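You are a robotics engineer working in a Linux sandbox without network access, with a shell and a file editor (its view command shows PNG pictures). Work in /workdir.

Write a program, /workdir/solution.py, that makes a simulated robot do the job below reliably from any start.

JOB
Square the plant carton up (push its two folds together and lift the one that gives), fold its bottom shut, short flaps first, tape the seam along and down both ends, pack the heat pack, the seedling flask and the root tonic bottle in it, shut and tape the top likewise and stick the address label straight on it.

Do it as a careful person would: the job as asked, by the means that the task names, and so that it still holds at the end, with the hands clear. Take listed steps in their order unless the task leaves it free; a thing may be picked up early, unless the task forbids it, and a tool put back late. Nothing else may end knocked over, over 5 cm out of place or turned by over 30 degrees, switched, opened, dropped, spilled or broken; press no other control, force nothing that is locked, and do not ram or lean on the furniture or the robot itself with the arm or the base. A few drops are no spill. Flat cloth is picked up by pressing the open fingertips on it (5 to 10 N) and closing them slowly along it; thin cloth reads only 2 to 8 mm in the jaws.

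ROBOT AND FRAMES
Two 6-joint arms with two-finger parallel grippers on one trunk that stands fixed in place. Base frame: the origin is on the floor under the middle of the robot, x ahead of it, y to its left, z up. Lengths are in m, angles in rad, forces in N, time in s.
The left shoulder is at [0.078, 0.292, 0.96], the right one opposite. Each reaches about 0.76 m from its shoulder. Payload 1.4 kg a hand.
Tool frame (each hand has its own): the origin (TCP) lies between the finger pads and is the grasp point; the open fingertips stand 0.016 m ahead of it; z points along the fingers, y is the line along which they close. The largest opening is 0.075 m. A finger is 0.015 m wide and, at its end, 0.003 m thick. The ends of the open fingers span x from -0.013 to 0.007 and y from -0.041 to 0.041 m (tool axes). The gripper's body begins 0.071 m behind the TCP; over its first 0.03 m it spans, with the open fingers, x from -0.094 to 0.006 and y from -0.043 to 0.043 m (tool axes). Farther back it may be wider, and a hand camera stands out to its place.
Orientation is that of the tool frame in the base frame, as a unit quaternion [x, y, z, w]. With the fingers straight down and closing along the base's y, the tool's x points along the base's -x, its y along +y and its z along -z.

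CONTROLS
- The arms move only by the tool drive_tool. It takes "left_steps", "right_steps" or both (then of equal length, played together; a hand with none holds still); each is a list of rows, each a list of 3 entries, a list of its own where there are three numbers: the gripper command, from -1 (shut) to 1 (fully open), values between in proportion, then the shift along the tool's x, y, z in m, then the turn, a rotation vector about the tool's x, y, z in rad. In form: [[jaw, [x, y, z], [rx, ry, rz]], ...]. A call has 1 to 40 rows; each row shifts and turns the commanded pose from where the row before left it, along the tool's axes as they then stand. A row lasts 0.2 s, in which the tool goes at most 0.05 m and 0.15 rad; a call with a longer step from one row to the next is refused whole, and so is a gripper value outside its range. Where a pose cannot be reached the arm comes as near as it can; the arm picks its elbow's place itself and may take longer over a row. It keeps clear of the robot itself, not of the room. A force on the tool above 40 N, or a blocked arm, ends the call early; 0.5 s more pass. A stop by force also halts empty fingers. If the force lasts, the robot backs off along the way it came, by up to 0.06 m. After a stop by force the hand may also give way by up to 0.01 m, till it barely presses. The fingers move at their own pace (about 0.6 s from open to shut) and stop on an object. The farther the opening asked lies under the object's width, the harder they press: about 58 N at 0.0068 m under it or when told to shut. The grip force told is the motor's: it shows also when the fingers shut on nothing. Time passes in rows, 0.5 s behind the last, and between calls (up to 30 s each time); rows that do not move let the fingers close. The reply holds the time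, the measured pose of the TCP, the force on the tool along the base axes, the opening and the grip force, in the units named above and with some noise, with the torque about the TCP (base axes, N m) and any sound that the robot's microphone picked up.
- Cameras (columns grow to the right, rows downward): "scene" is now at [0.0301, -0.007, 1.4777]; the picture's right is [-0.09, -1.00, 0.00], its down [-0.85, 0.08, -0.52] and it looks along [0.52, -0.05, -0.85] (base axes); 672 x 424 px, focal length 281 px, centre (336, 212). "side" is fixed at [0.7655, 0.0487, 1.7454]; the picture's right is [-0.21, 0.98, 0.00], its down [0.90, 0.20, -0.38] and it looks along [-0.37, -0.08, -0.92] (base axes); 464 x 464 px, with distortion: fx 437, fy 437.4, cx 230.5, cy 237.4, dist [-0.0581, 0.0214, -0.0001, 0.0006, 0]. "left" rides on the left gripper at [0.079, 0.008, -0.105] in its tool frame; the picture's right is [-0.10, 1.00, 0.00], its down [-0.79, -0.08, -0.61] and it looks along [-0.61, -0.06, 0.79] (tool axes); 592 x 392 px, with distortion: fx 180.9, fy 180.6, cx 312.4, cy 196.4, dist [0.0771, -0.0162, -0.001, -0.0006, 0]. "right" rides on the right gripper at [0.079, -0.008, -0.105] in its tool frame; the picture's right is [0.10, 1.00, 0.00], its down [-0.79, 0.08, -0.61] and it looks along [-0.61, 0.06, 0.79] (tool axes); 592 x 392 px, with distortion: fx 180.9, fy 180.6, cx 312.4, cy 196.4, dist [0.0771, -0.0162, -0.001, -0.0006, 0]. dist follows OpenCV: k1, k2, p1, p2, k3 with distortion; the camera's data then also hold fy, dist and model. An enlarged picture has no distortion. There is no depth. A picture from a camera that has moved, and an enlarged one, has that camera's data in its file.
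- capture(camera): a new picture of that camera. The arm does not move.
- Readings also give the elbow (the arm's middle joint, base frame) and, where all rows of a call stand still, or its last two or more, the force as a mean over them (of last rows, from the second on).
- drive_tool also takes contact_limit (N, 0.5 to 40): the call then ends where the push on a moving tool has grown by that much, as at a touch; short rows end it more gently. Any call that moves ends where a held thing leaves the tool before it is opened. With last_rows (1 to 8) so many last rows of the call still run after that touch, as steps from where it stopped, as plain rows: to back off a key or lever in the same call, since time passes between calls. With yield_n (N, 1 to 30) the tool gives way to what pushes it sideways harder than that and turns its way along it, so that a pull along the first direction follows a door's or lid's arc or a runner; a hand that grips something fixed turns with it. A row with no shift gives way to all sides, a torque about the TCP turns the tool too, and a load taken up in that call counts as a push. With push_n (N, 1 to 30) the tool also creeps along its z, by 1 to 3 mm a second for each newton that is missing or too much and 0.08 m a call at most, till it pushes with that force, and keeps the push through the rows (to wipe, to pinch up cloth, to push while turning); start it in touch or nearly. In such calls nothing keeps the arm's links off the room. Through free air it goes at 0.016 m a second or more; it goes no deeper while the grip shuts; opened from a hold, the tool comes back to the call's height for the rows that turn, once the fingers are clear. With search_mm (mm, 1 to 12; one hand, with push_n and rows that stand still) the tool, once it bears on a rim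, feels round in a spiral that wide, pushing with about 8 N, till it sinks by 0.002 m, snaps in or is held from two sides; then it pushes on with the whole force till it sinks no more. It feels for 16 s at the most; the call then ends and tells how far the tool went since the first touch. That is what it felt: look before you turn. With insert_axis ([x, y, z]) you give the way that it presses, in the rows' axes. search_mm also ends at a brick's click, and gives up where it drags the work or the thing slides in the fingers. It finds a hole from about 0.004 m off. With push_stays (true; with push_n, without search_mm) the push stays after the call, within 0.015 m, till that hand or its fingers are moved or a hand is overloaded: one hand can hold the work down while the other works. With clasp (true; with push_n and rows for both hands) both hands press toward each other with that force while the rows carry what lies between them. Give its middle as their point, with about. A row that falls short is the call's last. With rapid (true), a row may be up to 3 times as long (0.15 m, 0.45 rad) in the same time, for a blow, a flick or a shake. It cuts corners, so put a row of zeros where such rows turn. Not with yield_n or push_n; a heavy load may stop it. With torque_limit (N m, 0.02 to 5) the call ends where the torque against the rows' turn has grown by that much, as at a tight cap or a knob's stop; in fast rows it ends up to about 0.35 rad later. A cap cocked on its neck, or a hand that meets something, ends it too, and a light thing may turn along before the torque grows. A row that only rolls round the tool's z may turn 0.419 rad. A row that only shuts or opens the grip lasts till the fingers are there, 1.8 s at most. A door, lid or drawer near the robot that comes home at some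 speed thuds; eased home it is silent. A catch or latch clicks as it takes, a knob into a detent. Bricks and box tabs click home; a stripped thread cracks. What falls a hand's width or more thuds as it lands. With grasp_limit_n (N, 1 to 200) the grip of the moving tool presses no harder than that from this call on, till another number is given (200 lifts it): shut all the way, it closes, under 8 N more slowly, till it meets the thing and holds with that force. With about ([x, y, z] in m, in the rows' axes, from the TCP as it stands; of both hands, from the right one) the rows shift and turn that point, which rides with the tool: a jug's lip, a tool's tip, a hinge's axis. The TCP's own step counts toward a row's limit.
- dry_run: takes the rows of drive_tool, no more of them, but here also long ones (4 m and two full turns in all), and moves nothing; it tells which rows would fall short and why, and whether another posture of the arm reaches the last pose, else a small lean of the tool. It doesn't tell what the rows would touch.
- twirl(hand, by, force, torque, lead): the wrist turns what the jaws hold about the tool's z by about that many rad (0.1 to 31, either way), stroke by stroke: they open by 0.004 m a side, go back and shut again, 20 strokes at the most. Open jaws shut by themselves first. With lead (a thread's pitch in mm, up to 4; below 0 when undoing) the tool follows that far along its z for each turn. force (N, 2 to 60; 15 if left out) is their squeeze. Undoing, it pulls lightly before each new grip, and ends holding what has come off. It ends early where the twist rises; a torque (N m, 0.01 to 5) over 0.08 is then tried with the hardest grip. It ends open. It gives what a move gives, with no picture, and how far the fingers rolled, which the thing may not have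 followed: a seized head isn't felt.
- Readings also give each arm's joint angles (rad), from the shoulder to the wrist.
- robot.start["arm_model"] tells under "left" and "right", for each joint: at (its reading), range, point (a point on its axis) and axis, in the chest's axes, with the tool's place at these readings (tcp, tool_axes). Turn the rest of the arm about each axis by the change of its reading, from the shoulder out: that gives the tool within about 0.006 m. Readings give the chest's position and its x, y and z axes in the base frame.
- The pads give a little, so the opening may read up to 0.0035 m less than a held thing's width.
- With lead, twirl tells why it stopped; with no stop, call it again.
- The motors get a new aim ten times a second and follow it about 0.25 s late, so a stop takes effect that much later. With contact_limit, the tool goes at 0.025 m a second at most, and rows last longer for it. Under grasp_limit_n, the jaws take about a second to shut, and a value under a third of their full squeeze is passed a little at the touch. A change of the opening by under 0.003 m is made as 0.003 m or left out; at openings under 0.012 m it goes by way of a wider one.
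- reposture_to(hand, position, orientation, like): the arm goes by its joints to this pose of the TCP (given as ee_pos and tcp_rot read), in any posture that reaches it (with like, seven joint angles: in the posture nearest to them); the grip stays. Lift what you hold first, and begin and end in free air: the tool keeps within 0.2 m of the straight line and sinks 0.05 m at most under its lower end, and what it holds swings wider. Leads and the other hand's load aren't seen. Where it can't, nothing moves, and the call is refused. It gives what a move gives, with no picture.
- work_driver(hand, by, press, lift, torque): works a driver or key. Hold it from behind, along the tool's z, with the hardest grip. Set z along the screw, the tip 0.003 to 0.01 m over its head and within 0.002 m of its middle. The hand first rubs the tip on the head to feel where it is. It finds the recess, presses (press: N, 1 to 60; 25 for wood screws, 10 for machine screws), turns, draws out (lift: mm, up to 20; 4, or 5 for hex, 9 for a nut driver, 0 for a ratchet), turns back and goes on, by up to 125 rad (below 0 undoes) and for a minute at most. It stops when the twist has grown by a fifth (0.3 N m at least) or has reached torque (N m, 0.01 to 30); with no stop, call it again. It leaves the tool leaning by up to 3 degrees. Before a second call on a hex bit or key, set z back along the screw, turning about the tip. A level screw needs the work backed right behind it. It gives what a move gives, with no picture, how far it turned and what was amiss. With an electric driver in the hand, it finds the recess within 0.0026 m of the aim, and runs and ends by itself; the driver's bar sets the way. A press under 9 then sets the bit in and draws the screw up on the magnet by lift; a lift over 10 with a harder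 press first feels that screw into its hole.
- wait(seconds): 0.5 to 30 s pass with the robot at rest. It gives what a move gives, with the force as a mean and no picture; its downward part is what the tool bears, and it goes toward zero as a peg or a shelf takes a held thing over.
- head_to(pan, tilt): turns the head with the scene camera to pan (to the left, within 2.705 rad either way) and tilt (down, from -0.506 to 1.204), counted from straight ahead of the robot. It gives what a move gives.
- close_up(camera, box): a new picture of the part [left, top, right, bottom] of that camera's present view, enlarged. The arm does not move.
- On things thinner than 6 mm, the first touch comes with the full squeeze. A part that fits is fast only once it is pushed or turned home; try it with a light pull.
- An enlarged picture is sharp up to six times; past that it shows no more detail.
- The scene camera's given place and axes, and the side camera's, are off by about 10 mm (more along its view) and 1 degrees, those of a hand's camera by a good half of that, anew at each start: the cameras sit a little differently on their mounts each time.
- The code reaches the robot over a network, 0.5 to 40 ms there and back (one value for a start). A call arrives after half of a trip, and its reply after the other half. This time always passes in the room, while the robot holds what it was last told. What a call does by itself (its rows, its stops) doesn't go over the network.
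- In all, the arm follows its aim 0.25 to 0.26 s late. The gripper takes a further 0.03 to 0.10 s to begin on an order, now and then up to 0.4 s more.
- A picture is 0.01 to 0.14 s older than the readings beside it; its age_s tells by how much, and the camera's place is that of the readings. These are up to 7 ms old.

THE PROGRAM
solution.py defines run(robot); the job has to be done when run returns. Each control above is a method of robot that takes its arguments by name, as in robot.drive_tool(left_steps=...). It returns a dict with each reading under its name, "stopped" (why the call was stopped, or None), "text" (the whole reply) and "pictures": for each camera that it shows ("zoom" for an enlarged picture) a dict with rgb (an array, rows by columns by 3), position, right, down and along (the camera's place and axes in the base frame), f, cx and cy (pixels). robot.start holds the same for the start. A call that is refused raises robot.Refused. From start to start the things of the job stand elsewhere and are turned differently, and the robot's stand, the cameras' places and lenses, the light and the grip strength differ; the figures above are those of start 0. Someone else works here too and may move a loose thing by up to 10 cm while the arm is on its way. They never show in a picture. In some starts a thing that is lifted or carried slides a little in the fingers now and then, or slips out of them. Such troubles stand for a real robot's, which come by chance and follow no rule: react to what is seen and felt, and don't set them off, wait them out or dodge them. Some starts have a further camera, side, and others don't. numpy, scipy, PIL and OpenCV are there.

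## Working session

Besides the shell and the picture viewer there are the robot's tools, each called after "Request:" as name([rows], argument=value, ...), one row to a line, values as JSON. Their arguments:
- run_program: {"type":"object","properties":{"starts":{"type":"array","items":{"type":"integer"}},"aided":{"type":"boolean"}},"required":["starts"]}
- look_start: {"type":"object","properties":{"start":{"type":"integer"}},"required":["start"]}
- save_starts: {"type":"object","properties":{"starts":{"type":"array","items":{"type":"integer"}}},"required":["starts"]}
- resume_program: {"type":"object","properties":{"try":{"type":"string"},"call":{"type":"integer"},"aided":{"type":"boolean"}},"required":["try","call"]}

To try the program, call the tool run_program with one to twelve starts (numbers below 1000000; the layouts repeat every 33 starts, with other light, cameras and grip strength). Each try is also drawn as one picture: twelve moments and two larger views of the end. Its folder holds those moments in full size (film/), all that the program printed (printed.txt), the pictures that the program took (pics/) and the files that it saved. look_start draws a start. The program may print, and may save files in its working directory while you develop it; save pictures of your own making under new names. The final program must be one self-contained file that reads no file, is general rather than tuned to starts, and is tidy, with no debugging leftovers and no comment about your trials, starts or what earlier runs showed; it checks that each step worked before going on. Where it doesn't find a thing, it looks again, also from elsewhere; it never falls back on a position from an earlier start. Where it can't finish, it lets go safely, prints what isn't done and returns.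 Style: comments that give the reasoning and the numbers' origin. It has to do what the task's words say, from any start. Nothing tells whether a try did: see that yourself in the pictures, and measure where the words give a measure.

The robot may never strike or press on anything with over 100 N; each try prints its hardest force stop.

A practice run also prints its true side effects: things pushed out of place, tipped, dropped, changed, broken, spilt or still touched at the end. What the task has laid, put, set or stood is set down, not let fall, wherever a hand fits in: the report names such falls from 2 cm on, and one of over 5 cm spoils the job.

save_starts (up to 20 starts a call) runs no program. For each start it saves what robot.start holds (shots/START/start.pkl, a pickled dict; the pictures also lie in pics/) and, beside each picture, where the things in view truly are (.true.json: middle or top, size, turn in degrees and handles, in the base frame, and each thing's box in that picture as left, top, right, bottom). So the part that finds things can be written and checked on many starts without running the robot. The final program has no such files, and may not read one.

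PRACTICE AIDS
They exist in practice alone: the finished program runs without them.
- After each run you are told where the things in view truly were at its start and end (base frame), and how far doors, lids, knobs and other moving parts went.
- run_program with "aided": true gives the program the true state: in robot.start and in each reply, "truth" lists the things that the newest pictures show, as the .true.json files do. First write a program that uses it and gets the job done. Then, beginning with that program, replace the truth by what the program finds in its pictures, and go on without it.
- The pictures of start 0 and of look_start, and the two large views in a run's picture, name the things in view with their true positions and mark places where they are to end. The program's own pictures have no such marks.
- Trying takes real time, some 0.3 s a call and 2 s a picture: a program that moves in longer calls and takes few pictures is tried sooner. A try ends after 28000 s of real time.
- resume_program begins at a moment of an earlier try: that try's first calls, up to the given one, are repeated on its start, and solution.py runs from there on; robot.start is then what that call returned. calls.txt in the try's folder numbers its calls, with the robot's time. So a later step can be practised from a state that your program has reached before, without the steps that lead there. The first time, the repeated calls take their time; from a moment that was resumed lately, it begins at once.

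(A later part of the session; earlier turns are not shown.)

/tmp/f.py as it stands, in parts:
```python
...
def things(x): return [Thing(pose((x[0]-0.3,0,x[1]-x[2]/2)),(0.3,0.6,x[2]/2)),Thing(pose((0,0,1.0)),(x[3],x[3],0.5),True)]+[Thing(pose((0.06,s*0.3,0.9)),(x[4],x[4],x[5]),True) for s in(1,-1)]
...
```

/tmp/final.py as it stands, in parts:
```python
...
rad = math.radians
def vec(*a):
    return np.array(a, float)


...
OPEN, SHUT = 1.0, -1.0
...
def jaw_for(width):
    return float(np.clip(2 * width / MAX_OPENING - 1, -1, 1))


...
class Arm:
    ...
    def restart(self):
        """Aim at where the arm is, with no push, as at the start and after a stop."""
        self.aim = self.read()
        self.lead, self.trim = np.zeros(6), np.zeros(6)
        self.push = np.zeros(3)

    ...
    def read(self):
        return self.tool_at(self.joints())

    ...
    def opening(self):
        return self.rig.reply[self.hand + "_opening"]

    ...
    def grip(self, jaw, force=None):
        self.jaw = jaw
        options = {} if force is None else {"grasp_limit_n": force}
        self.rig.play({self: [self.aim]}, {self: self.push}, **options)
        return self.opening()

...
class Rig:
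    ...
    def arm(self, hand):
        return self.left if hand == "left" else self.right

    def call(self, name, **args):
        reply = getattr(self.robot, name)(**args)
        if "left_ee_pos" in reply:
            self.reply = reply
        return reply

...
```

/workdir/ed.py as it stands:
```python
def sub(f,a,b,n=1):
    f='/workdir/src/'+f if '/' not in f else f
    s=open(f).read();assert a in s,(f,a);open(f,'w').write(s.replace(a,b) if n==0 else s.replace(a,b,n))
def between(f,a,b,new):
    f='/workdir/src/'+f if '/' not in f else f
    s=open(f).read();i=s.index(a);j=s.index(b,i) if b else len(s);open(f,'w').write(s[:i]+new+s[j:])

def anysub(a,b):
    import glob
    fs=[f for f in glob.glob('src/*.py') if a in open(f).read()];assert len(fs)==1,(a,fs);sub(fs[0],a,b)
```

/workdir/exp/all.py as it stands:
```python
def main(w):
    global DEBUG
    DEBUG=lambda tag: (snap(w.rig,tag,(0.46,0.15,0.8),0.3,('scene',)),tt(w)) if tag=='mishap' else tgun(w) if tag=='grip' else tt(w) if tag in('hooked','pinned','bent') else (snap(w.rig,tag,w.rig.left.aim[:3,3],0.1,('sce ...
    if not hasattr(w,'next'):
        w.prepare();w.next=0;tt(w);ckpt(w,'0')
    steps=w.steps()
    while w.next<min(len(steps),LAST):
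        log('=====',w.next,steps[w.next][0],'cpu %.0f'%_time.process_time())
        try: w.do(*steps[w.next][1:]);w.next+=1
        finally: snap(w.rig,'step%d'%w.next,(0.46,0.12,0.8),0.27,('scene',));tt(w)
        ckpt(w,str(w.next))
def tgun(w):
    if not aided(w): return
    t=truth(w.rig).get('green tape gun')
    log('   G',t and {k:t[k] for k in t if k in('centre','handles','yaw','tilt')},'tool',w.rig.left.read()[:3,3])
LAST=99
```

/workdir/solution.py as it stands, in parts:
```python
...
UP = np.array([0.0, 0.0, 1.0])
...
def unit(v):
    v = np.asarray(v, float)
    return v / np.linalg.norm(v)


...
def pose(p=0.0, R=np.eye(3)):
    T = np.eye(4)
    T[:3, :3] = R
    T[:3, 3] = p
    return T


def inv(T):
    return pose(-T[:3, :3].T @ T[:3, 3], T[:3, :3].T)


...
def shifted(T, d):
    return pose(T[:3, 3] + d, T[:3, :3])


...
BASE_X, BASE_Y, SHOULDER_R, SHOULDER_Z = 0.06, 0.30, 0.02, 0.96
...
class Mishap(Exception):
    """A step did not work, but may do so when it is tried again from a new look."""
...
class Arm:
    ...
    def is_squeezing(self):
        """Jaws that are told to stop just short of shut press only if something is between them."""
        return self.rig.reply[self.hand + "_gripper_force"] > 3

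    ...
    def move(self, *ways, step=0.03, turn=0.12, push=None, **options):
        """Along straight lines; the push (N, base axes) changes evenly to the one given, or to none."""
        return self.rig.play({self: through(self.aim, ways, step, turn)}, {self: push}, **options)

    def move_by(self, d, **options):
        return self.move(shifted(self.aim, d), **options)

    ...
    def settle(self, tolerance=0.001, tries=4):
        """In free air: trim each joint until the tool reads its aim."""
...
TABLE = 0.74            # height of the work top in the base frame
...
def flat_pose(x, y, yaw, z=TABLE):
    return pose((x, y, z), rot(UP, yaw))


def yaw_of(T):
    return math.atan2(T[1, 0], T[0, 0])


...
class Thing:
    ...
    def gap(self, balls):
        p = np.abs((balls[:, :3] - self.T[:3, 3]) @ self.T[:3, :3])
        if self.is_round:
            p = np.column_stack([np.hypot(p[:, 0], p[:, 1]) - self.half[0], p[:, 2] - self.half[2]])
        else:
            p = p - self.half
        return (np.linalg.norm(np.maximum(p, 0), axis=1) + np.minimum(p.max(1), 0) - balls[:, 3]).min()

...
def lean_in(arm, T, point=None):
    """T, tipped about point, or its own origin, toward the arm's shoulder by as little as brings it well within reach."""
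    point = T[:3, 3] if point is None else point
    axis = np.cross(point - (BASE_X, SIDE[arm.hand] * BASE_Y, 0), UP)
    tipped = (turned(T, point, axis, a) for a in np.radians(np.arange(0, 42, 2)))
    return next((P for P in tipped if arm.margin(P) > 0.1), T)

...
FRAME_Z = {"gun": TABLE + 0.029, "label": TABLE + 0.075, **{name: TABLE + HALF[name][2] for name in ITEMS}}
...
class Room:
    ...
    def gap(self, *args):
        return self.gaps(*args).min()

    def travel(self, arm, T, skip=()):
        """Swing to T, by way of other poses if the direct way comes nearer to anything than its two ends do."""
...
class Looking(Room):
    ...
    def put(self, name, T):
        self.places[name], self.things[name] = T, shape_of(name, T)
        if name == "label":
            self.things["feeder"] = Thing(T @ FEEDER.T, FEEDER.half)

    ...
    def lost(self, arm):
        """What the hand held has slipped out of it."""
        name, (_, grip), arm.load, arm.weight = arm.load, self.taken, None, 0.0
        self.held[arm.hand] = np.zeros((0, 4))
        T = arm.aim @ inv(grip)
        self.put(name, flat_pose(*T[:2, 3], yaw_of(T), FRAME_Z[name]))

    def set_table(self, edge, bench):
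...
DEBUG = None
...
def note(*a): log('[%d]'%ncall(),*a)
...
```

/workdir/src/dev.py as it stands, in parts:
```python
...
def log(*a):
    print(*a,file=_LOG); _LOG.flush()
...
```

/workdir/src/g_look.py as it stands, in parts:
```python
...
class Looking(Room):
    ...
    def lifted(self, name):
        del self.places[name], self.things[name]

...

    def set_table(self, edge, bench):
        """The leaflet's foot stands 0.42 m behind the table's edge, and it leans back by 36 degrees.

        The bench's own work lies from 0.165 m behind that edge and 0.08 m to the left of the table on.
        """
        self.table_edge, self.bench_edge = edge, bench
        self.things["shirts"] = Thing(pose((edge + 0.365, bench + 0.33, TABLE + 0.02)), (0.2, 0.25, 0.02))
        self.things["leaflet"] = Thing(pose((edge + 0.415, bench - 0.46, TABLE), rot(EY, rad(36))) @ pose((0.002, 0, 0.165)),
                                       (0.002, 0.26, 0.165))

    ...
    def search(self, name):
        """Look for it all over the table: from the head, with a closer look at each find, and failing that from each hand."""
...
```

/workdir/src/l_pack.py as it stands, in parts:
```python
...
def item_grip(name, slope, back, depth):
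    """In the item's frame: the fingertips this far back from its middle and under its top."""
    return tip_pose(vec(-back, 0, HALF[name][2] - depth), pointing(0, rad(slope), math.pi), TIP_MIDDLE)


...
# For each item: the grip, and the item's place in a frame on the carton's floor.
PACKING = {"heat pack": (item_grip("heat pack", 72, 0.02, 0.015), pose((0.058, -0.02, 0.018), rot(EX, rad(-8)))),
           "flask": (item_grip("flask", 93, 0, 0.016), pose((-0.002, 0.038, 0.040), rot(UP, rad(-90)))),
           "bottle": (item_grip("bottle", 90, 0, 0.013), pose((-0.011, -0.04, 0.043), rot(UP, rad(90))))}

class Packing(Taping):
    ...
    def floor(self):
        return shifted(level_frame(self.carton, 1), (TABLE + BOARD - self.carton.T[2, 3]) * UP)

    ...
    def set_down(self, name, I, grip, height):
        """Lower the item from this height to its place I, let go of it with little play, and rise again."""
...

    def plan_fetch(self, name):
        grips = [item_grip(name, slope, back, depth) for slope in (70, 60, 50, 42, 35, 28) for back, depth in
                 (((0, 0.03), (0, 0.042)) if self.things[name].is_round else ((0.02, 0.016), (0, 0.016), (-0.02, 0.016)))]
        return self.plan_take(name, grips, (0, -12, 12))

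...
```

```bash
cd /workdir; ./tl 112 155 513 531 Rt | cut -c1-170; cat src/f_carton.py | sed -n 55,157p; ./mont 3 420 runs/112_start155/s_518_mishap.png runs/112_start155/s_538_mishap.png runs/112_start155/s_572_mishap.png
```

```text
513  l1 0.408 -0.008 0.963 F[-2,3,4] o70 C 0.549 0.067 0.854 y103 t88 Rt8
514  l1 0.405 -0.010 0.963 F[2,0,-4] o70 C 0.550 0.067 0.854 y92 t88 Rt8
515  l1 0.405 -0.010 0.966 F[1,0,0] o3 C 0.551 0.067 0.858 y79 t89 Rt7
516  l8 0.483 -0.003 1.019 F[-6,6,-1] o3 C 0.575 0.073 0.865 y10 t88 Rt10
517  l13 0.530 -0.025 1.019 F[1,-2,1] o1 C 0.605 0.074 0.864 y7 t88 Rt21 STOP stopped in row 5 (left hand): the held thing left the tool; 
518  l9 0.529 -0.046 0.899 F[-12,9,-2] o1 r9 0.256 -0.555 1.010 F[0,1,0] o36 C 0.592 0.084 0.837 y41 t88 Rt33
520  l1 0.525 -0.041 0.888 F[6,-5,2] o1 C 0.589 0.083 0.839 y42 t87 Rt33
521  l1 0.524 -0.041 0.888 F[0,0,0] o13 C 0.588 0.081 0.840 y40 t87 Rt33
522  l3 0.515 -0.026 0.915 F[-6,3,-3] o13 C 0.529 0.066 0.797 y42 t90 Rt33
523  l1 0.517 -0.029 0.947 F[-9,6,-2] o13 C 0.529 0.066 0.797 y42 t90 Rt33
524  l1 0.517 -0.027 0.960 F[-2,1,-2] o13 C 0.529 0.066 0.797 y42 t90 Rt33
525  l1 0.518 -0.029 0.993 F[-6,5,-5] o13 C 0.529 0.066 0.797 y42 t90 Rt33
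526  l1 0.517 -0.029 1.018 F[13,-8,5] o13 C 0.529 0.066 0.797 y42 t90 Rt33
527 reposture_to C 0.529 0.066 0.797 y42 t90 Rt33
528  l29 0.264 0.552 1.024 F[4,5,3] o13 C 0.529 0.066 0.797 y42 t90 
529 reposture_to C 0.529 0.066 0.797 y42 t90 
        p = np.einsum("pij,pbj->pbi", axes / size[..., None], balls[:, :3] - plates.mean(1)[:, None])
        return np.linalg.norm(np.maximum(np.abs(p) - size[:, None] / 2, 0), axis=2).min(0) - balls[:, 3]

    def upper_end(self):
        return TOP if self.T[2, 2] > 0 else BOTTOM

    def moved(self, T):
        """The same carton with its middle at T, on the table or not."""
        other = copy.copy(self)
        other.T = T
        return other

    def changed(self, shift=(0, 0), turn=0.0, angle=0.0):
        return Carton(rot(UP, turn) @ self.T[:3, :3], self.T[:2, 3] + shift, self.angle + angle, self.flaps)

    def hull(self):
        p = apply(inv(self.T), self.plates().reshape(-1, 3))
        return Thing(self.T @ pose((p.max(0) + p.min(0)) / 2), (p.max(0) - p.min(0)) / 2)

    def as_flat(self):
        """While it lies on its front wall: the frame that it would have if it fell flat."""
        R = self.T[:3, :3] @ LYING.T
        p = apply(self.T, self.hinges()[0]) - FLAT_HALF[1] * R[:, 1]
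        return pose((*p[:2], TABLE), R)


def lying(C, angle):
    """The carton opened by angle from its flat place C."""
    return Carton(C[:3, :3] @ LYING, apply(C, (0, WIDTH / 2 * (1 - math.cos(angle)), 0)), angle)


def covered(view, balls, margin):
    """The pixels that these balls may hide."""
    mask = np.zeros(view.rgb.shape[:2], np.uint8)
    depth = apply(inv(view.T), balls[:, :3])[:, 2]
    for uv, d, r in zip(view.project(balls[:, :3]), depth, balls[:, 3]):
        if d > 0.02 and np.abs(uv).max() < 5000:
            cv2.circle(mask, (int(uv[0]), int(uv[1])), int(view.f[0] * (r + margin) / d), 1, -1)
    return mask > 0


def card_evidence(view, arms):
    """1 where the picture shows card, lit or shaded, -1 where not, and 0 where an arm may hide it or it is too dark to tell."""
    h, s, v = hsv_of(view.rgb)
    card = np.clip((s - 0.33) / 0.1, -1, 1)
    card = np.minimum(card, np.clip((16 - np.abs(h - 31)) / 4, -1, 1))
    card[v < 0.07] = 0
    card[(s > 0.76) & (v > 0.4)] = -1       # the heat pack's orange
    card[covered(view, arms, 0.03) & (card < 0)] = 0
    return card


def outline(view, plates, shrink=1):
    mask = np.zeros((int(view.size[1]) // shrink, int(view.size[0]) // shrink), np.uint8)
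    for uv in view.project(plates):
        points = np.round(((uv + 0.5) / shrink - 0.5) * 16).astype(np.int32)
        cv2.fillConvexPoly(mask, cv2.convexHull(points), 1, cv2.LINE_8, 4)
    return mask


def climb(score, x, steps, rounds):
    """Pattern search: try each step both ways, then halve the steps."""
    x, steps = np.array(x, float), np.array(steps, float)
    best = score(x)
    for _ in range(rounds):
        for _ in range(12):
            before = best
            for step in steps:
                for sign in (1, -1):
                    value = score(x + sign * step)
                    if value > best:
                        x, best = x + sign * step, value
                        break
            if best == before:
                break
        steps = steps / 2
    return x, best


def fit_carton(view, hidden, guess, shear=False, far=False):
    """The carton whose outline covers most card, the share of that outline that shows card, and its score."""
    evidence = card_evidence(view, hidden)

    def made(x):
        return guess.changed(x[:2], x[2], np.clip(x[3], -guess.angle, rad(100) - guess.angle))       # the walls spring back from more

    def scorer(shrink):
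        small = cv2.resize(evidence, None, fx=1 / shrink, fy=1 / shrink, interpolation=cv2.INTER_AREA)
        return lambda x: float(small[:int(view.size[1]) // shrink, :int(view.size[0]) // shrink]
                               [outline(view, made(x).plates(), shrink) > 0].sum())

    along = guess.T[:2, 0]
    steps = [(0.01, 0, 0, 0), (0, 0.01, 0, 0), (0, 0, 0.08, 0)]
    if shear:       # either long wall may be the one that is best seen
        steps += [(0, 0, 0, 0.1), (*(0.0075 * along), 0, 0.1), (*(-0.0075 * along), 0, 0.1)]
    starts = [np.zeros(4)]
    if far:
        starts += [vec(a, b, 0, 0) for a in (-0.07, 0, 0.07) for b in (-0.07, 0, 0.07) if a or b]
    coarse = scorer(1 if far else 2)
    x = max((climb(coarse, x, steps, 2) for x in starts), key=lambda r: r[1])[0]
    x, score = climb(scorer(1), x, np.array(steps) / 4, 3)
    seen = evidence[(outline(view, made(x).plates()) > 0) & (evidence != 0)]
    return made(x), (np.mean(seen > 0) if len(seen) > 300 else 0.0), score[ WARN:0@0.014] global loadsave.cpp:275 findDecoder imread_('runs/112_start155/s_518_mishap.png'): can't open/read file: check file path/integrity
Traceback (most recent call last):
  File "/workdir/./mont", line 6, in <module>
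    im=cv2.imread(f);im=cv2.resize(im,(W,im.shape[0]*W//im.shape[1]),interpolation=cv2.INTER_AREA)
                                         ^^^^^^^^
AttributeError: 'NoneType' object has no attribute 'shape'
```

View /tmp/a.png

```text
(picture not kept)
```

```bash
cd /workdir; cat > /tmp/t7.py <<'EOF'
import re,glob,collections,numpy as np
S=collections.defaultdict(list)
for f in sorted(glob.glob('runs/1*/log.txt')):
    L=open(f,errors='ignore').read().split('\n');step=-1
    for i,l in enumerate(L):
        m=re.match(r'===== (\d+)',l)
        if m: step=int(m[1])
        m=re.search(r'carton False .*fill (\S+) off (\S+)',l)
        if m and not('155' in f and step==9): S[step,'see' in L[i+1]].append((float(m[1]),float(m[2])))
for k in sorted(S):
    a=np.array(S[k]);print(k,len(a),'fill',np.sort(a[:,0])[:3],np.median(a[:,0]),'off',np.sort(a[:,1])[-3:])
EOF
python3 /tmp/t7.py
```

```text
(-1, False) 9 fill [0.908 0.941 0.942] 0.946 off [0.0085 0.0106 0.0118]
(-1, True) 2 fill [0.94  0.947] 0.9435 off [0.     0.0052]
(0, True) 18 fill [0.94  0.944 0.95 ] 0.951 off [0.0025 0.0025 0.0035]
(1, False) 1 fill [0.995] 0.995 off [0.0013]
(1, True) 62 fill [0.939 0.939 0.94 ] 0.9524999999999999 off [0.0015 0.0019 0.0023]
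(2, False) 75 fill [0.88  0.891 0.895] 0.948 off [0.0435 0.0502 0.2554]
(2, True) 23 fill [0.924 0.93  0.936] 0.946 off [0.0088 0.01   0.0132]
(3, False) 18 fill [0.915 0.916 0.916] 0.943 off [0.0047 0.0049 0.0055]
(3, True) 18 fill [0.918 0.919 0.919] 0.935 off [0.0085 0.0122 0.0184]
(4, False) 12 fill [0.939 0.946 0.956] 0.968 off [0.0014 0.0037 0.0064]
(4, True) 12 fill [0.924 0.944 0.947] 0.9595 off [0.0066 0.0073 0.0085]
(5, False) 12 fill [0.925 0.946 0.949] 0.9595 off [0.0012 0.0012 0.0024]
(5, True) 12 fill [0.825 0.894 0.907] 0.94 off [0.0085 0.0091 0.0137]
(6, False) 12 fill [0.828 0.896 0.903] 0.9404999999999999 off [0.0018 0.0018 0.0035]
(6, True) 12 fill [0.882 0.901 0.907] 0.9235 off [0.0069 0.0081 0.0096]
(7, False) 28 fill [0.882 0.889 0.892] 0.948 off [0.0051 0.0053 0.1552]
(7, True) 24 fill [0.897 0.901 0.906] 0.9455 off [0.0173 0.0208 0.0306]
(8, False) 12 fill [0.796 0.835 0.979] 0.982 off [0.0043 0.0049 0.0415]
(8, True) 8 fill [0.825 0.852 0.934] 0.9375 off [0.0145 0.0156 0.0216]
(9, False) 15 fill [0.796 0.801 0.931] 0.964 off [0.0211 0.0326 0.296 ]
(9, True) 11 fill [0.813 0.85  0.85 ] 0.926 off [0.0339 0.0342 0.0342]
(10, False) 2 fill [0.99  0.997] 0.9935 off [0.0038 0.0073]
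(10, True) 10 fill [0.923 0.924 0.927] 0.93 off [0.0094 0.0104 0.0129]
(11, True) 6 fill [0.921 0.923 0.925] 0.927 off [0.0006 0.0034 0.0067]
(12, True) 6 fill [0.919 0.922 0.927] 0.928 off [0.0027 0.0057 0.0145]
(13, False) 16 fill [0.862 0.933 0.941] 0.956 off [0.0491 0.1764 0.198 ]
(13, True) 16 fill [0.881 0.902 0.902] 0.9205000000000001 off [0.0101 0.018  0.0303]
(14, False) 6 fill [0.941 0.943 0.945] 0.9464999999999999 off [0.0006 0.0012 0.0029]
(14, True) 6 fill [0.904 0.931 0.931] 0.9325000000000001 off [0.0029 0.007  0.0082]
(15, False) 7 fill [0.91  0.935 0.935] 0.941 off [0.002  0.0023 0.0024]
(15, True) 7 fill [0.948 0.952 0.956] 0.96 off [0.009  0.0129 0.0198]
(16, False) 18 fill [0.022 0.851 0.944] 0.9624999999999999 off [0.0078 0.2704 0.3228]
(16, True) 13 fill [0.941 0.943 0.944] 0.946 off [0.0129 0.0146 0.0163]
(17, True) 4 fill [0.97  0.971 0.975] 0.973 off [0.0007 0.0007 0.0012]
(18, False) 4 fill [0.985 0.987 0.989] 0.988 off [0.0025 0.0025 0.0039]
(18, True) 5 fill [0.922 0.923 0.924] 0.924 off [0.0208 0.0219 0.0232]
(19, True) 5 fill [0.915 0.92  0.924] 0.924 off [0.0044 0.0063 0.012 ]
```

```bash
cd /workdir; cp -r src src_old15; python3 - <<'EOF'
exec(open('ed.py').read())
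anysub('''        starts += [vec(a, b, 0, 0) for a in (-0.07, 0, 0.07) for b in (-0.07, 0, 0.07) if a or b]
''','''        starts = [vec(a, b, rad(turn), 0) for a in (0, -0.08, 0.08) for b in (0, -0.08, 0.08) for turn in (0, -55, 55)]
''')
anysub('''            if fill > 0.8 and (far or off < 0.04):''','''            if fill > 0.8 if far else fill > 0.88 and off < 0.04:       # a true fit is filled by 0.9 and more''')
# loss of a pinched flap
anysub('''OPEN, SHUT = 1.0, -1.0
''','''OPEN, SHUT, PINCH = 1.0, -1.0, -0.96       # the last leaves 0.0015 m, less than the card's thickness
''')
anysub('arm.grip(jaw_for(0.0015), 10)','arm.grip(PINCH, 10)')
anysub('''        if reply["stopped"] and not (stop and "held thing" in reply["stopped"] and self.arm(stop[2]).load is None):
''','''        if reply["stopped"] and not (stop and "held thing" in reply["stopped"] and self.arm(stop[2]).is_empty()):
''')
anysub('''    def command(self, T, push):''','''    def is_empty(self):
        return self.load is None and self.jaw != PINCH

    def command(self, T, push):''')
anysub('''        arm.restart()
        if arm.load not in (None, "label") and arm.opening() < 0.006:
            self.lost(arm)
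''','''        arm.restart()
        if arm.load not in (None, "label") and self.has_lost(arm):
            self.lost(arm)
''')
anysub('''    def lost(self, arm):''','''    def has_lost(self, arm):
        """Either the robot has just told so, or the jaws show it by shutting."""
        return "held thing" in (self.rig.reply["stopped"] or "") or self.rig.call("wait", seconds=1)[arm.hand + "_opening"] < 0.006

    def lost(self, arm):''')
EOF
grep -n "0\.0015)" src/*.py | cut -c1-160; grep -n "self.lost\|set_down(" src/*.py | cut -c1-160; sed -n 1,124p src/g_job.py
```

```text
src/f_things.py:101:    for reach in (0.006, 0.003, 0.0015):
src/m_label.py:39:        for reach in (0.012, 0.006, 0.003, 0.0015):
src/l_pack.py:82:    def set_down(self, name, I, grip, height):
src/l_pack.py:194:                self.set_down(name, I, grip, 0.06)
src/l_pack.py:205:        self.set_down(name, self.floor() @ place, grip, 0.21)
src/x_job.py:27:            self.lost(arm)
src/x_job.py:47:            self.set_down(self.rig.left.load, *self.taken, 0.06)


# ---------------------------------------------------------- moving about safely

class Room:
    """What stands where, and ways for the arms that keep off it."""

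    def __init__(self, rig):
        self.rig = rig
        self.things, self.places = {}, {}       # the shapes to keep off, and the loose things' own frames
        self.held = {hand: np.zeros((0, 4)) for hand in HANDS}      # balls in the tool frame for what a hand carries

    def other(self, arm):
        return self.rig.right if arm is self.rig.left else self.rig.left

    def balls(self, arm, T=None, opening=None):
        T = arm.aim if T is None else T
        opening = max(arm.opening(), (arm.jaw + 1) / 2 * MAX_OPENING) if opening is None else opening
        return np.vstack([placed_balls(T, self.held[arm.hand]), body_balls(arm.hand, T, opening)])

    def beside(self, arm):
        """The other arm, both where it is and where it is told to be: the robot's own check goes by the latter."""
        other = self.other(arm)
        return np.vstack([self.balls(other), body_balls(other.hand, other.told, other.opening())])

    def hiding(self):
        return np.vstack([self.balls(arm, arm.read()) for arm in self.rig.arms])

    def gaps(self, arm, T, skip=(), opening=None, beside=None):
        """The room (m) that the arm has at T: to its joints' ends, the robot's body, the other arm and each thing."""
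        balls = self.balls(arm, T, opening)
        gaps = [arm.margin(T) / 8, own_gap(balls) - 0.015]
        if "arm" not in skip:
            gaps.append(balls_gap(balls, self.beside(arm) if beside is None else beside))
        if "table" not in skip:
            gaps.append((balls[:, 2] - balls[:, 3]).min() - TABLE)
        return vec(*gaps, *(t.gap(balls) for name, t in self.things.items() if name not in skip))

    def gap(self, *args):
        return self.gaps(*args).min()

    def travel(self, arm, T, skip=()):
        """Swing to T, by way of other poses if the direct way comes nearer to anything than its two ends do."""
        if arm.margin(T) < -0.02:
            raise Mishap("the %s arm cannot reach where it has to go" % arm.hand)
        start, beside, rng = arm.aim, self.beside(arm), np.random.default_rng(0)
        ends = np.minimum(self.gaps(arm, start, skip), self.gaps(arm, T, skip))
        need = np.minimum(ends - 0.003, np.r_[0.01, 0.015, 0.045, [0.03] * (len(ends) - 3)])
        lifts = [vec(*d) for d in ((0, 0, 0.06), (0, 0, 0.12), (-0.04, 0, 0.2), (-0.04, 0.08 * SIDE[arm.hand], 0.06))]
        routes = [[]] + [[shifted(P, d)] for d in lifts for P in (T, start)]
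        routes += [[shifted(start, a), shifted(T, b)] for a in lifts for b in lifts]
        routes += [[shifted(start, d), PARK[arm.hand], shifted(T, d)] for d in lifts]
        a, b = arm.solve(start)[0], arm.solve(T)[0]
        routes += [[arm.tool_at(q + rng.normal(0, 0.35, 6) - vec(0, 0.2, 0, 0, 0, 0)) for q in middles]
                   for middles in [[(a + b) / 2]] * 40 + [[a, b]] * 80]
        best, way = -1.0, None
        for ways in routes:
            if any(arm.margin(P) < 0.05 for P in ways):
                continue
            path, spare = sum((arm.arc(B, A) for A, B in zip([start] + ways, ways + [T])), []), 0.0
            for P in path:
                spare = min(spare, (self.gaps(arm, P, skip, None, beside) - need).min())
                if spare <= best:
                    break
            if spare > best:
                best, way = spare, path
            if best == 0:
                break
        if best < -0.015:
            raise Mishap("the %s arm finds no free way" % arm.hand)
        self.rig.play({arm: way})

    def park(self, *arms):
        for arm in arms or self.rig.arms:
            if apart(arm.aim, PARK[arm.hand])[0] > 0.02:
                self.travel(arm, PARK[arm.hand])
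            arm.confirm_told()

    def carton_room(self, states):
        """The least room between the carton, in these states, and the other things."""
        points = np.vstack([t.shell() for name, t in self.things.items() if name != "carton"] + [vec(9, 0, 0, 0)])
        return min(carton.hull().gap(points) for carton in states)

    def room_on(self, arm, way, cartons, opening, floor, pinched=None):
        """The least room along a way on which the fingertips, and nothing else, touch the carton.

        Near the tips the room is counted in proportion, as an angle. Gives up once it is under floor.
        """
        room = min(arm.margin(T) for T in way) / 8
        depth = (TIP - hand_balls(opening)[:, 2]) / 0.07
        for T, carton in zip(way, cartons):
            if room < floor:
                break
            balls = self.balls(arm, T, opening)[len(self.held[arm.hand]):]
            gaps = carton.gaps(balls)
            if pinched is not None:
                gaps[:FINGER_BALLS] = carton.gaps(balls[:FINGER_BALLS], pinched)
            gaps[:len(depth)] = np.where(depth > 0.2, gaps[:len(depth)] / np.clip(depth, 0.2, 1), 1)
            room = min(room, gaps.min(), self.gap(arm, T, ("arm", "carton"), opening))
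        return room

    def best_ways(self, options, cartons, openings, enough=0.02, pinched=None):
        """Of each arm's ways (a pose for each of these states of the carton) the one, or the pair, with most room.

        The options come in the order of preference. Returns the index for each arm, and the room.
        """
        ranked = []
        for arm, ways in options.items():
            rooms, opening = [], openings[arm]
            for way in ways:
                rooms.append(min(enough, self.room_on(arm, way, cartons, opening, max(rooms, default=-1) - 0.012, pinched)))
                if rooms.count(enough) == 12:
                    break
            ranked.append([(i, rooms[i], [self.balls(arm, T, opening) for T in ways[i]])
                           for i in sorted(range(len(rooms)), key=lambda i: -rooms[i])[:12]])
        if len(ranked) == 1:
            return ranked[0][0][:2]
        best = (None, None, -1.0)
        for i, room_i, balls_i in ranked[0]:
            for k, room_k, balls_k in ranked[1]:
                if min(room_i, room_k) > best[2]:
                    room = min(room_i, room_k, min(map(balls_gap, balls_i, balls_k)) - 0.015)
                    best = max(best, (i, k, room), key=lambda b: b[2])
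        return best
```

```bash
cd /workdir; python3 - <<'EOF'
exec(open('ed.py').read())
between('src/l_pack.py','    def set_down(self, name, I, grip, height):','    def plan_fetch(self, name):','''    def set_down(self, name, I, grip, height, shove=np.zeros(3)):
        """Lower the item from this height to its place I, shove it on, let go of it with little play, and rise again.

        If the hand is held up on its way down, it tries a little to the item's side that faces the robot.
        """
        arm = self.rig.left
        for aside in (0, 0.008, 0.008):
            I = shifted(I, -aside * unit(vec(I[0, 3] - BASE_X, I[1, 3] - BASE_Y, 0)))
            way = [lean_in(arm, shifted(I @ grip, h * UP), I[:3, 3] + h * UP) for h in np.linspace(height, 0, 7)]
            self.travel(arm, way[0])
            arm.move(way[1])
            arm.settle(0.002)
            if DEBUG: DEBUG("over")
            arm.move(*way[2:], step=0.012)
            note("down", name, arm.read()[:3, 3] - arm.aim[:3, 3])
            if arm.read()[2, 3] - arm.aim[2, 3] < 0.013:
                break
            arm.move(*way[-2::-1], step=0.02)
        else:
            raise Mishap("the %s does not get down to its place" % name)
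        arm.settle(0.002, 2)
        arm.move_by(shove - 0.002 * UP, step=0.004)
        if DEBUG: DEBUG("in")
        if arm.opening() < 0.01:
            raise Mishap("the %s has slipped from the jaws" % name)
        arm.load = None
        arm.grip(jaw_for(arm.opening() + 0.011))
        if arm.is_squeezing():
            arm.grip(jaw_for(arm.opening() + 0.008))
        self.held["left"] = np.zeros((0, 4))
        arm.move(*way[-2::-1], step=0.02)
        self.put(name, flat_pose(*I[:2, 3], yaw_of(I), FRAME_Z[name]))

''')
anysub('item_grip("heat pack", 72, 0.02, 0.015)','item_grip("heat pack", 72, 0.025, 0.015)')
anysub('pose((-0.011, -0.04, 0.043)','pose((-0.014, -0.04, 0.043)')
anysub('''        self.set_down(name, self.floor() @ place, grip, 0.21)
''','''        shove = 0.008 * (name == "heat pack") * self.floor()[:3, 0]       # against the far wall, to leave the bottle room
        self.set_down(name, self.floor() @ place, grip, 0.21, shove)
''')
anysub('''        self.put(name, flat_pose(*T[:2, 3], yaw_of(T), FRAME_Z[name]))
''','''        if name == "gun" or self.things["carton"].gap(np.array([(*T[:2, 3], TABLE + 0.05, 0)])) > 0:        # else it is packed
            self.put(name, flat_pose(*T[:2, 3], yaw_of(T), FRAME_Z[name]))
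''')
EOF
sed -n 1,4p ed.py; grep -n "def set_down" -B2 -A3 src/l_pack.py | cut -c1-100;grep -n "def plan_fetch" -B2 -A1 src/l_pack.py | cut -c1-100; ./mk exp/all.py 112 10 147; sed -i 's/^LAST=99/LAST=14/' solution.py
```

```text
def sub(f,a,b,n=1):
    f='/workdir/src/'+f if '/' not in f else f
    s=open(f).read();assert a in s,(f,a);open(f,'w').write(s.replace(a,b) if n==0 else s.replace(a,b,n))
def between(f,a,b,new):
80-        arm.move(self.above(arm, T, 0.03), self.above(arm, T, 0.06), step=0.015)
81-
82:    def set_down(self, name, I, grip, height, shove=np.zeros(3)):
83-        """Lower the item from this height to its place I, shove it on, let go of it with little 
84-
85-        If the hand is held up on its way down, it tries a little to the item's side that faces t
113-        self.put(name, flat_pose(*I[:2, 3], yaw_of(I), FRAME_Z[name]))
114-
115:    def plan_fetch(self, name):
116-        grips = [item_grip(name, slope, back, depth) for slope in (70, 60, 50, 42, 35, 28) for b
resume try runs/112_start147 call 523
```

```bash
cd /workdir; python3 - <<'EOF'
exec(open('ed.py').read())
between('src/g_look.py','    def lost(self, arm):','    def set_table(','''    def laid(self, arm, T):
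        """What the hand held now lies at T, or under it. An item in the carton is packed, and needs no more watching."""
        name, arm.load, arm.weight, self.held[arm.hand] = arm.load, None, 0.0, np.zeros((0, 4))
        if name == "gun" or self.things["carton"].gap(np.array([(*T[:2, 3], TABLE + 0.05, 0)])) > 0:
            self.put(name, flat_pose(*T[:2, 3], yaw_of(T), FRAME_Z[name]))

''')
anysub('self.lost(arm)','self.laid(arm, arm.aim @ inv(self.taken[1]))')
anysub('''        arm.load = None
        arm.grip(jaw_for(arm.opening() + 0.011))''','''        self.laid(arm, I)
        arm.grip(jaw_for(arm.opening() + 0.011))''')
anysub('''        self.held["left"] = np.zeros((0, 4))
        arm.move(*way[-2::-1], step=0.02)
        self.put(name, flat_pose(*I[:2, 3], yaw_of(I), FRAME_Z[name]))
''','''        arm.move(*way[-2::-1], step=0.02)
''')
anysub('''0.21, shove)
        self.lifted(name)
''','''0.21, shove)
''')
EOF
sed -n 1,135p src/k_tape.py; sed -n '/^class Thing/,/^def /p' src/d_room.py | head -50; ./mk exp/all.py 112 10 147; sed -i 's/^LAST=99/LAST=14/' solution.py
```

```text
# --------------------------------------------------------------------- taping
# The gun's frame lies in its handle: x toward the roller, y toward the side of the roll, z along the roll's axis.
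# It lays tape toward its -y, and the blade behind the roller bites when the handle is leant far back.

ROLLER, ROLLER_RADIUS = vec(0.236, -0.033, 0), 0.012
GUN_WEIGHT, GUN_MIDDLE = 4.0, vec(0.115, 0.015, 0)
HANDLE_WIDTH = 0.022
GUN_LIFT = 0.05                         # its sagging head then clears the table by 2 cm
FINGER_EDGE = vec(0.005, 0, TIP)        # where sloping fingers touch a level face
# The tape takes from about 4.5 N on and drags with 1 N. Card slides at a quarter of its load, between hand and
# top alike, so the hand that holds the carton presses with as much as it can without counting as blocked.
WALL_PUSH, TOP_PUSH, DRAG, HOLD_PUSH = 5.7, 8.0, 1.1, 15.0
TAB = 0.052                             # how far the roller goes down each end
SPRUNG = rad(54)                        # where long flaps rest that have been pressed shut
STRETCHES = ("near end", "top", "far end")
FIRST_LEAN, LAST_LEAN = rad(8), rad(-52)
# The wrist cannot roll far enough to hold the gun upright in the grip in which it can take it from its place,
# so the gun is laid down crosswise and taken again with the hand turned round.
WORK_GRIP = pose((0.04, 0, -0.004), frame(-UP, -EY))
CARRYING_GRIPS = [pose(WORK_GRIP[:3, 3], rot(EY, -rad(lean)) @ frame(-UP, EY)) for lean in (0, 8, 16, 24, 32, 40)]
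GUN_BALLS = np.array([(x, 0, 0, 0.017) for x in np.linspace(-0.045, 0.075, 6)] + [(*ROLL, 0.03)]
                     + [(*(ROLL + vec(0.044 * math.cos(a), 0.044 * math.sin(a), z)), 0.011)
                        for a in np.arange(14) * math.pi / 7 for z in (-0.018, 0.018)]
                     + [(x, y, z, 0.012) for x, y in (ROLLER[:2], (0.215, -0.018), (0.19, -0.02), (0.195, 0.005)) for z in (-0.016, 0.016)])
ROLL_FACE = [("green", disc(ROLL + 0.025 * UP, 0.037, 0.0), True), ("tape", disc(ROLL + 0.025 * UP, 0.054, 0.0), True)]


def seam_frame(carton):
    """At the middle of the shut upper face: x along the seam, away from the robot, z up."""
    s = unit(carton.T[:3, 0] * (1, 1, 0))
    s *= np.sign(s[0] + s[1])
    return pose(carton.T[:3, 3] + RIM * UP, np.column_stack([s, np.cross(UP, s), UP]))


def gun_pose(x, z, lean, y=0.0):
    """In the seam's frame: the gun with the roller's middle at (x, y, z) and the handle leant back by lean."""
    R = rot(EY, -lean) @ np.column_stack([-UP, -EX, EY])
    return pose(vec(x, y, z) - R @ ROLLER, R)


def hold_pose(x, heading, slope, z=0.0):
    """In the seam's frame: the open right hand with a fingertip on each long flap."""
    return tip_pose(vec(x, 0, z), pointing(rad(heading), rad(slope), math.pi), FINGER_EDGE)


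class Taping(Folding):
    """The left hand works the gun while the right hand holds the flaps down."""

    def take_gun(self, grip):
        arm = self.rig.left
        arm.jaw = OPEN
        T = self.reach_for("gun", arm, lambda: (lean_in(arm, shifted(self.places["gun"] @ grip, 0.08 * UP)), self.places["gun"] @ grip))
        arm.move(shifted(T, 0.035 * UP))
        arm.settle()
        arm.move(T, step=0.012)
        arm.settle()
        self.pick_up(arm, "gun", grip, HANDLE_WIDTH, 200)
        if self.gun_home is None:
            self.gun_home = self.taken[0]
        self.hold_gun(grip)
        arm.move(shifted(T, GUN_LIFT * UP))

    def hold_gun(self, grip):
        arm = self.rig.left
        self.taken, self.held["left"] = (self.taken[0], grip), placed_balls(inv(grip), GUN_BALLS)
        arm.weight, arm.weight_at, arm.push_at = GUN_WEIGHT, apply(inv(grip), GUN_MIDDLE), apply(inv(grip), ROLLER)

    def raise_gun(self):
        arm = self.rig.left
        arm.move(lean_in(arm, shifted(arm.aim, max(0.0, TABLE + 0.145 - arm.aim[2, 3]) * UP)))

    def see_grip(self):
        """The work grip as it really is: the gun can slide and tilt between the pads, and its roll shows how far."""
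        T, view = self.rig.left.read(), self.eyes.look("left")
        maps = colour_maps(view, plan_grid(0.3, 0.6, -0.2, 0.2, TABLE, 0.01))

        def gun(x):
            return T @ inv(pose(WORK_GRIP[:3, 3] + (x[0], 0, x[1]), rot(EY, x[2]) @ WORK_GRIP[:3, :3]))

        G, share = max((fit_parts(view, maps, ROLL_FACE, lambda x: gun(x + (slide, 0, tilt)), (0.01, 0.003, 0.1))
                        for slide in (0, -0.008, -0.016, 0.008) for tilt in (0, -0.08, -0.16, 0.08)), key=lambda fit: fit[1])
        note("grip", (inv(G) @ T)[:3, 3] - WORK_GRIP[:3, 3], "roller", apply(WORK_GRIP @ inv(T) @ G, ROLLER) - ROLLER, "share %.2f" % share)
        if DEBUG: DEBUG("grip")
        if share < 0.1:
            raise Mishap("the gun sits badly in the hand")
        return inv(G) @ T

    def lay_gun(self, G, grip):
        """The heavy gun is carried no higher than it has to be."""
        arm, T = self.rig.left, shifted(G @ grip, GUN_LIFT * UP)
        ways = [through(arm.aim, [shifted(blend(arm.aim, T, 0.5), (*d, 0)), T]) for d in
                ((0, 0), (-0.05, 0), (0, 0.05), (-0.08, -0.03), (-0.1, -0.08))] if arm.aim[2, 3] < T[2, 3] + 0.02 else []
        need = min(0.01, *(self.gap(arm, P, ("table",)) - 0.003 for P in (arm.aim, T)))
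        way = next((way for way in ways if min(self.gap(arm, P, ("table",)) for P in way) > need), None)
        note("low way", way is not None)
        if way:
            self.rig.play({arm: way})
        else:
            self.raise_gun()
            self.travel(arm, lean_in(arm, shifted(G @ grip, 0.12 * UP)))
        arm.move(T, shifted(G @ grip, 0.02 * UP))
        arm.settle(0.002)
        arm.move(G @ grip, step=0.005)
        arm.load, arm.weight = None, 0.0
        arm.move(arm.aim)
        arm.grip(OPEN)
        self.held["left"] = np.zeros((0, 4))
        arm.move(shifted(G @ grip, 0.035 * UP), lean_in(arm, shifted(G @ grip, 0.08 * UP)))
        self.put("gun", G)

    def carry_gun(self, G):
        """Lay the gun at G, with the fingers as upright as the reach allows."""
        arm = self.rig.left
        grip = max(CARRYING_GRIPS, key=lambda grip: min(0.12, *(arm.margin(shifted(P @ grip, 0.04 * UP)) for P in (G, self.places["gun"]))))
        self.take_gun(grip)
        self.lay_gun(G, grip)

    def crosswise(self):
        """A place for the gun on the free front of the bench, square to the arm and far to the left."""
        arm, others, best = self.rig.left, [t for name, t in self.things.items() if name != "gun"], (-1.0, None)
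        for x in self.table_edge + vec(-0.02, 0.005, 0.03, 0.055, 0.08):
            for y in self.bench_edge + np.arange(0.04, 0.22, 0.02):
                R = rot(UP, math.atan2(y + 0.09 - BASE_Y, x - 0.09 - BASE_X) - rad(95))
                G = pose(vec(x, y, FRAME_Z["gun"]) - R @ ROLL, R)
                room = min(clearance(placed_balls(G, GUN_BALLS), others),
                           *(self.gap(arm, shifted(G @ grip, z * UP), ("arm", "gun", "table"), MAX_OPENING)
                             for grip in (WORK_GRIP, CARRYING_GRIPS[0]) for z in (0, 0.04)))
                best = max(best, (min(room, 0.015) + 0.03 * (y - x), G), key=lambda b: b[0])
        return best[1]

    def roller(self):
        """Where the roller's middle is in the seam's frame."""
        arm = self.rig.left
class Thing:
    """A box, or an upright cylinder, about the pose T."""

    def __init__(self, T, half, is_round=False):
        self.T, self.half, self.is_round = T, np.asarray(half, float), is_round

    def gap(self, balls):
        p = np.abs((balls[:, :3] - self.T[:3, 3]) @ self.T[:3, :3])
        if self.is_round:
            p = np.column_stack([np.hypot(p[:, 0], p[:, 1]) - self.half[0], p[:, 2] - self.half[2]])
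        else:
            p = p - self.half
        return (np.linalg.norm(np.maximum(p, 0), axis=1) + np.minimum(p.max(1), 0) - balls[:, 3]).min()

    def rim(self):
        """Points round its upper edge."""
        if self.is_round:
            return placed_balls(self.T, np.array([(math.cos(a), math.sin(a), 1, 0) for a in np.arange(16) * math.pi / 8]) * (*self.half, 0))
        return self.footprint() + vec(0, 0, self.half[2], 0)

    def shell(self):
        """Points round its top, its middle and its foot."""
        top = self.rim() if self.is_round else self.rim()[::2]
        return np.vstack([top - vec(0, 0, s * self.half[2], 0) for s in (0, 1, 2)])

    def footprint(self):
        """Balls along its outline, at half its height."""
        if self.is_round:
            return np.array([[*self.T[:3, 3], self.half[0]]])
        s = np.linspace(-1, 1, 9)
        return placed_balls(self.T, np.array([(a, b, 0, 0) for a in s for b in s if 1 in (abs(a), abs(b))]) * (*self.half, 0))


# The robot's own platform, head pole and arm columns, fitted to what dry_run refuses.
OWN_BODY = [Thing(pose((0.0, 0.0, 0.75)), (0.16, 0.48, 0.10)), Thing(pose((0.0, 0.0, 1.1)), (0.045, 0.045, 0.5), True)]
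OWN_COLUMNS = [Thing(pose((BASE_X, s * BASE_Y, 0.9)), (0.045, 0.045, 0.13), True) for s in (1, -1)]


def own_gap(balls):
resume try runs/112_start147 call 523
```

Request:
resume_program(try="runs/112_start147", call=523, aided=true)

```text
start 147: the program ran to its end; ended at 953 s after 114 calls; force stops 0; side effects: none; picture: runs/113_start147/film.png
truly, at the start (base frame, m): heat pack middle [0.628, 0.305, 0.751], turned -3.0 degrees; plant carton inside top [0.476, 0.12, 0.818], turned -90.0 degrees; seedling flask middle [0.382, 0.297, 0.779], turned 171.0 degrees; root tonic bottle middle [0.531, 0.261, 0.781], turned -18.0 degrees; address label middle [0.563, -0.26, 0.815], turned -90.0 degrees; plant carton back bottom flap middle [0.432, -0.03, 0.751], turned to 0.0 degrees (shut 90.0, open 0.0); plant carton left bottom flap middle [0.436, 0.155, 0.748], turned to 0.0 degrees (shut 90.0, open 0.0); plant carton front bottom flap middle [0.432, 0.12, 0.742], turned to 0.0 degrees (shut 90.0, open 0.0); plant carton left wall middle [0.526, 0.155, 0.748], turned to 2.0 degrees (shut 90.0, open 0.0); plant carton back wall middle [0.526, -0.03, 0.751], turned to 178.0 degrees (shut 90.0, open 0.0); green tape gun middle [0.557, 0.429, 0.769], turned 2.0 degrees; plant carton left top flap middle [0.616, 0.155, 0.748], turned to 0.0 degrees (shut 90.0, open 0.0); plant carton back top flap middle [0.62, -0.03, 0.751], turned to 0.0 degrees (shut 90.0, open 0.0); plant carton front top flap middle [0.62, 0.12, 0.742], turned to 0.0 degrees (shut 90.0, open 0.0); label feeder middle [0.589, -0.26, 0.777], turned -90.0 degrees
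truly, at the end (base frame, m): plant carton middle [0.558, -0.001, 0.797], turned -90.0 degrees; heat pack middle [0.46, -0.055, 0.758], turned -92.0 degrees; plant carton inside top [0.481, -0.002, 0.748], turned -90.0 degrees; seedling flask middle [0.516, 0.0, 0.783], turned 12.0 degrees; root tonic bottle middle [0.442, 0.014, 0.785], turned -72.0 degrees; address label middle [0.563, -0.26, 0.815], turned -90.0 degrees; green tape gun middle [0.302, 0.675, 0.769], turned -26.0 degrees; parts block middle [0.458, -0.77, 0.748], turned -90.0 degrees; level float middle [0.458, -0.813, 0.789], turned -90.0 degrees; pot deck middle [0.568, -0.545, 0.754], turned -2.0 degrees; level tube middle [0.458, -0.862, 0.78], turned -90.0 degrees
truly, parts that move: plant carton back bottom flap turns from 90 (shut) to 0 (open) degrees: 0 at the start, -19.3 to 90.4 on the way, 90.2 at the end; plant carton left bottom flap turns from 90 (shut) to 0 (open) degrees: 0 at the start, 0 to 156.5 on the way, 89.9 at the end; plant carton front bottom flap turns from 90 (shut) to 0 (open) degrees: 0 at the start, -0.3 to 90.4 on the way, 90.2 at the end; plant carton left wall turns from 90 (shut) to 0 (open) degrees: 2 at the start, 2 to 135 on the way, 92.1 at the end; plant carton back wall turns from 90 (shut) to 0 (open) degrees: 178 at the start, 45 to 178 on the way, 87.9 at the end; plant carton left top flap turns from 90 (shut) to 0 (open) degrees: 0 at the start, -0.1 to 155.9 on the way, 92.7 at the end; plant carton back top flap turns from 90 (shut) to 0 (open) degrees: 0 at the start, -0.8 to 3.2 on the way, -0.7 at the end; plant carton front top flap turns from 90 (shut) to 0 (open) degrees: 0 at the start, -1.7 to 2.4 on the way, 1.2 at the end
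```

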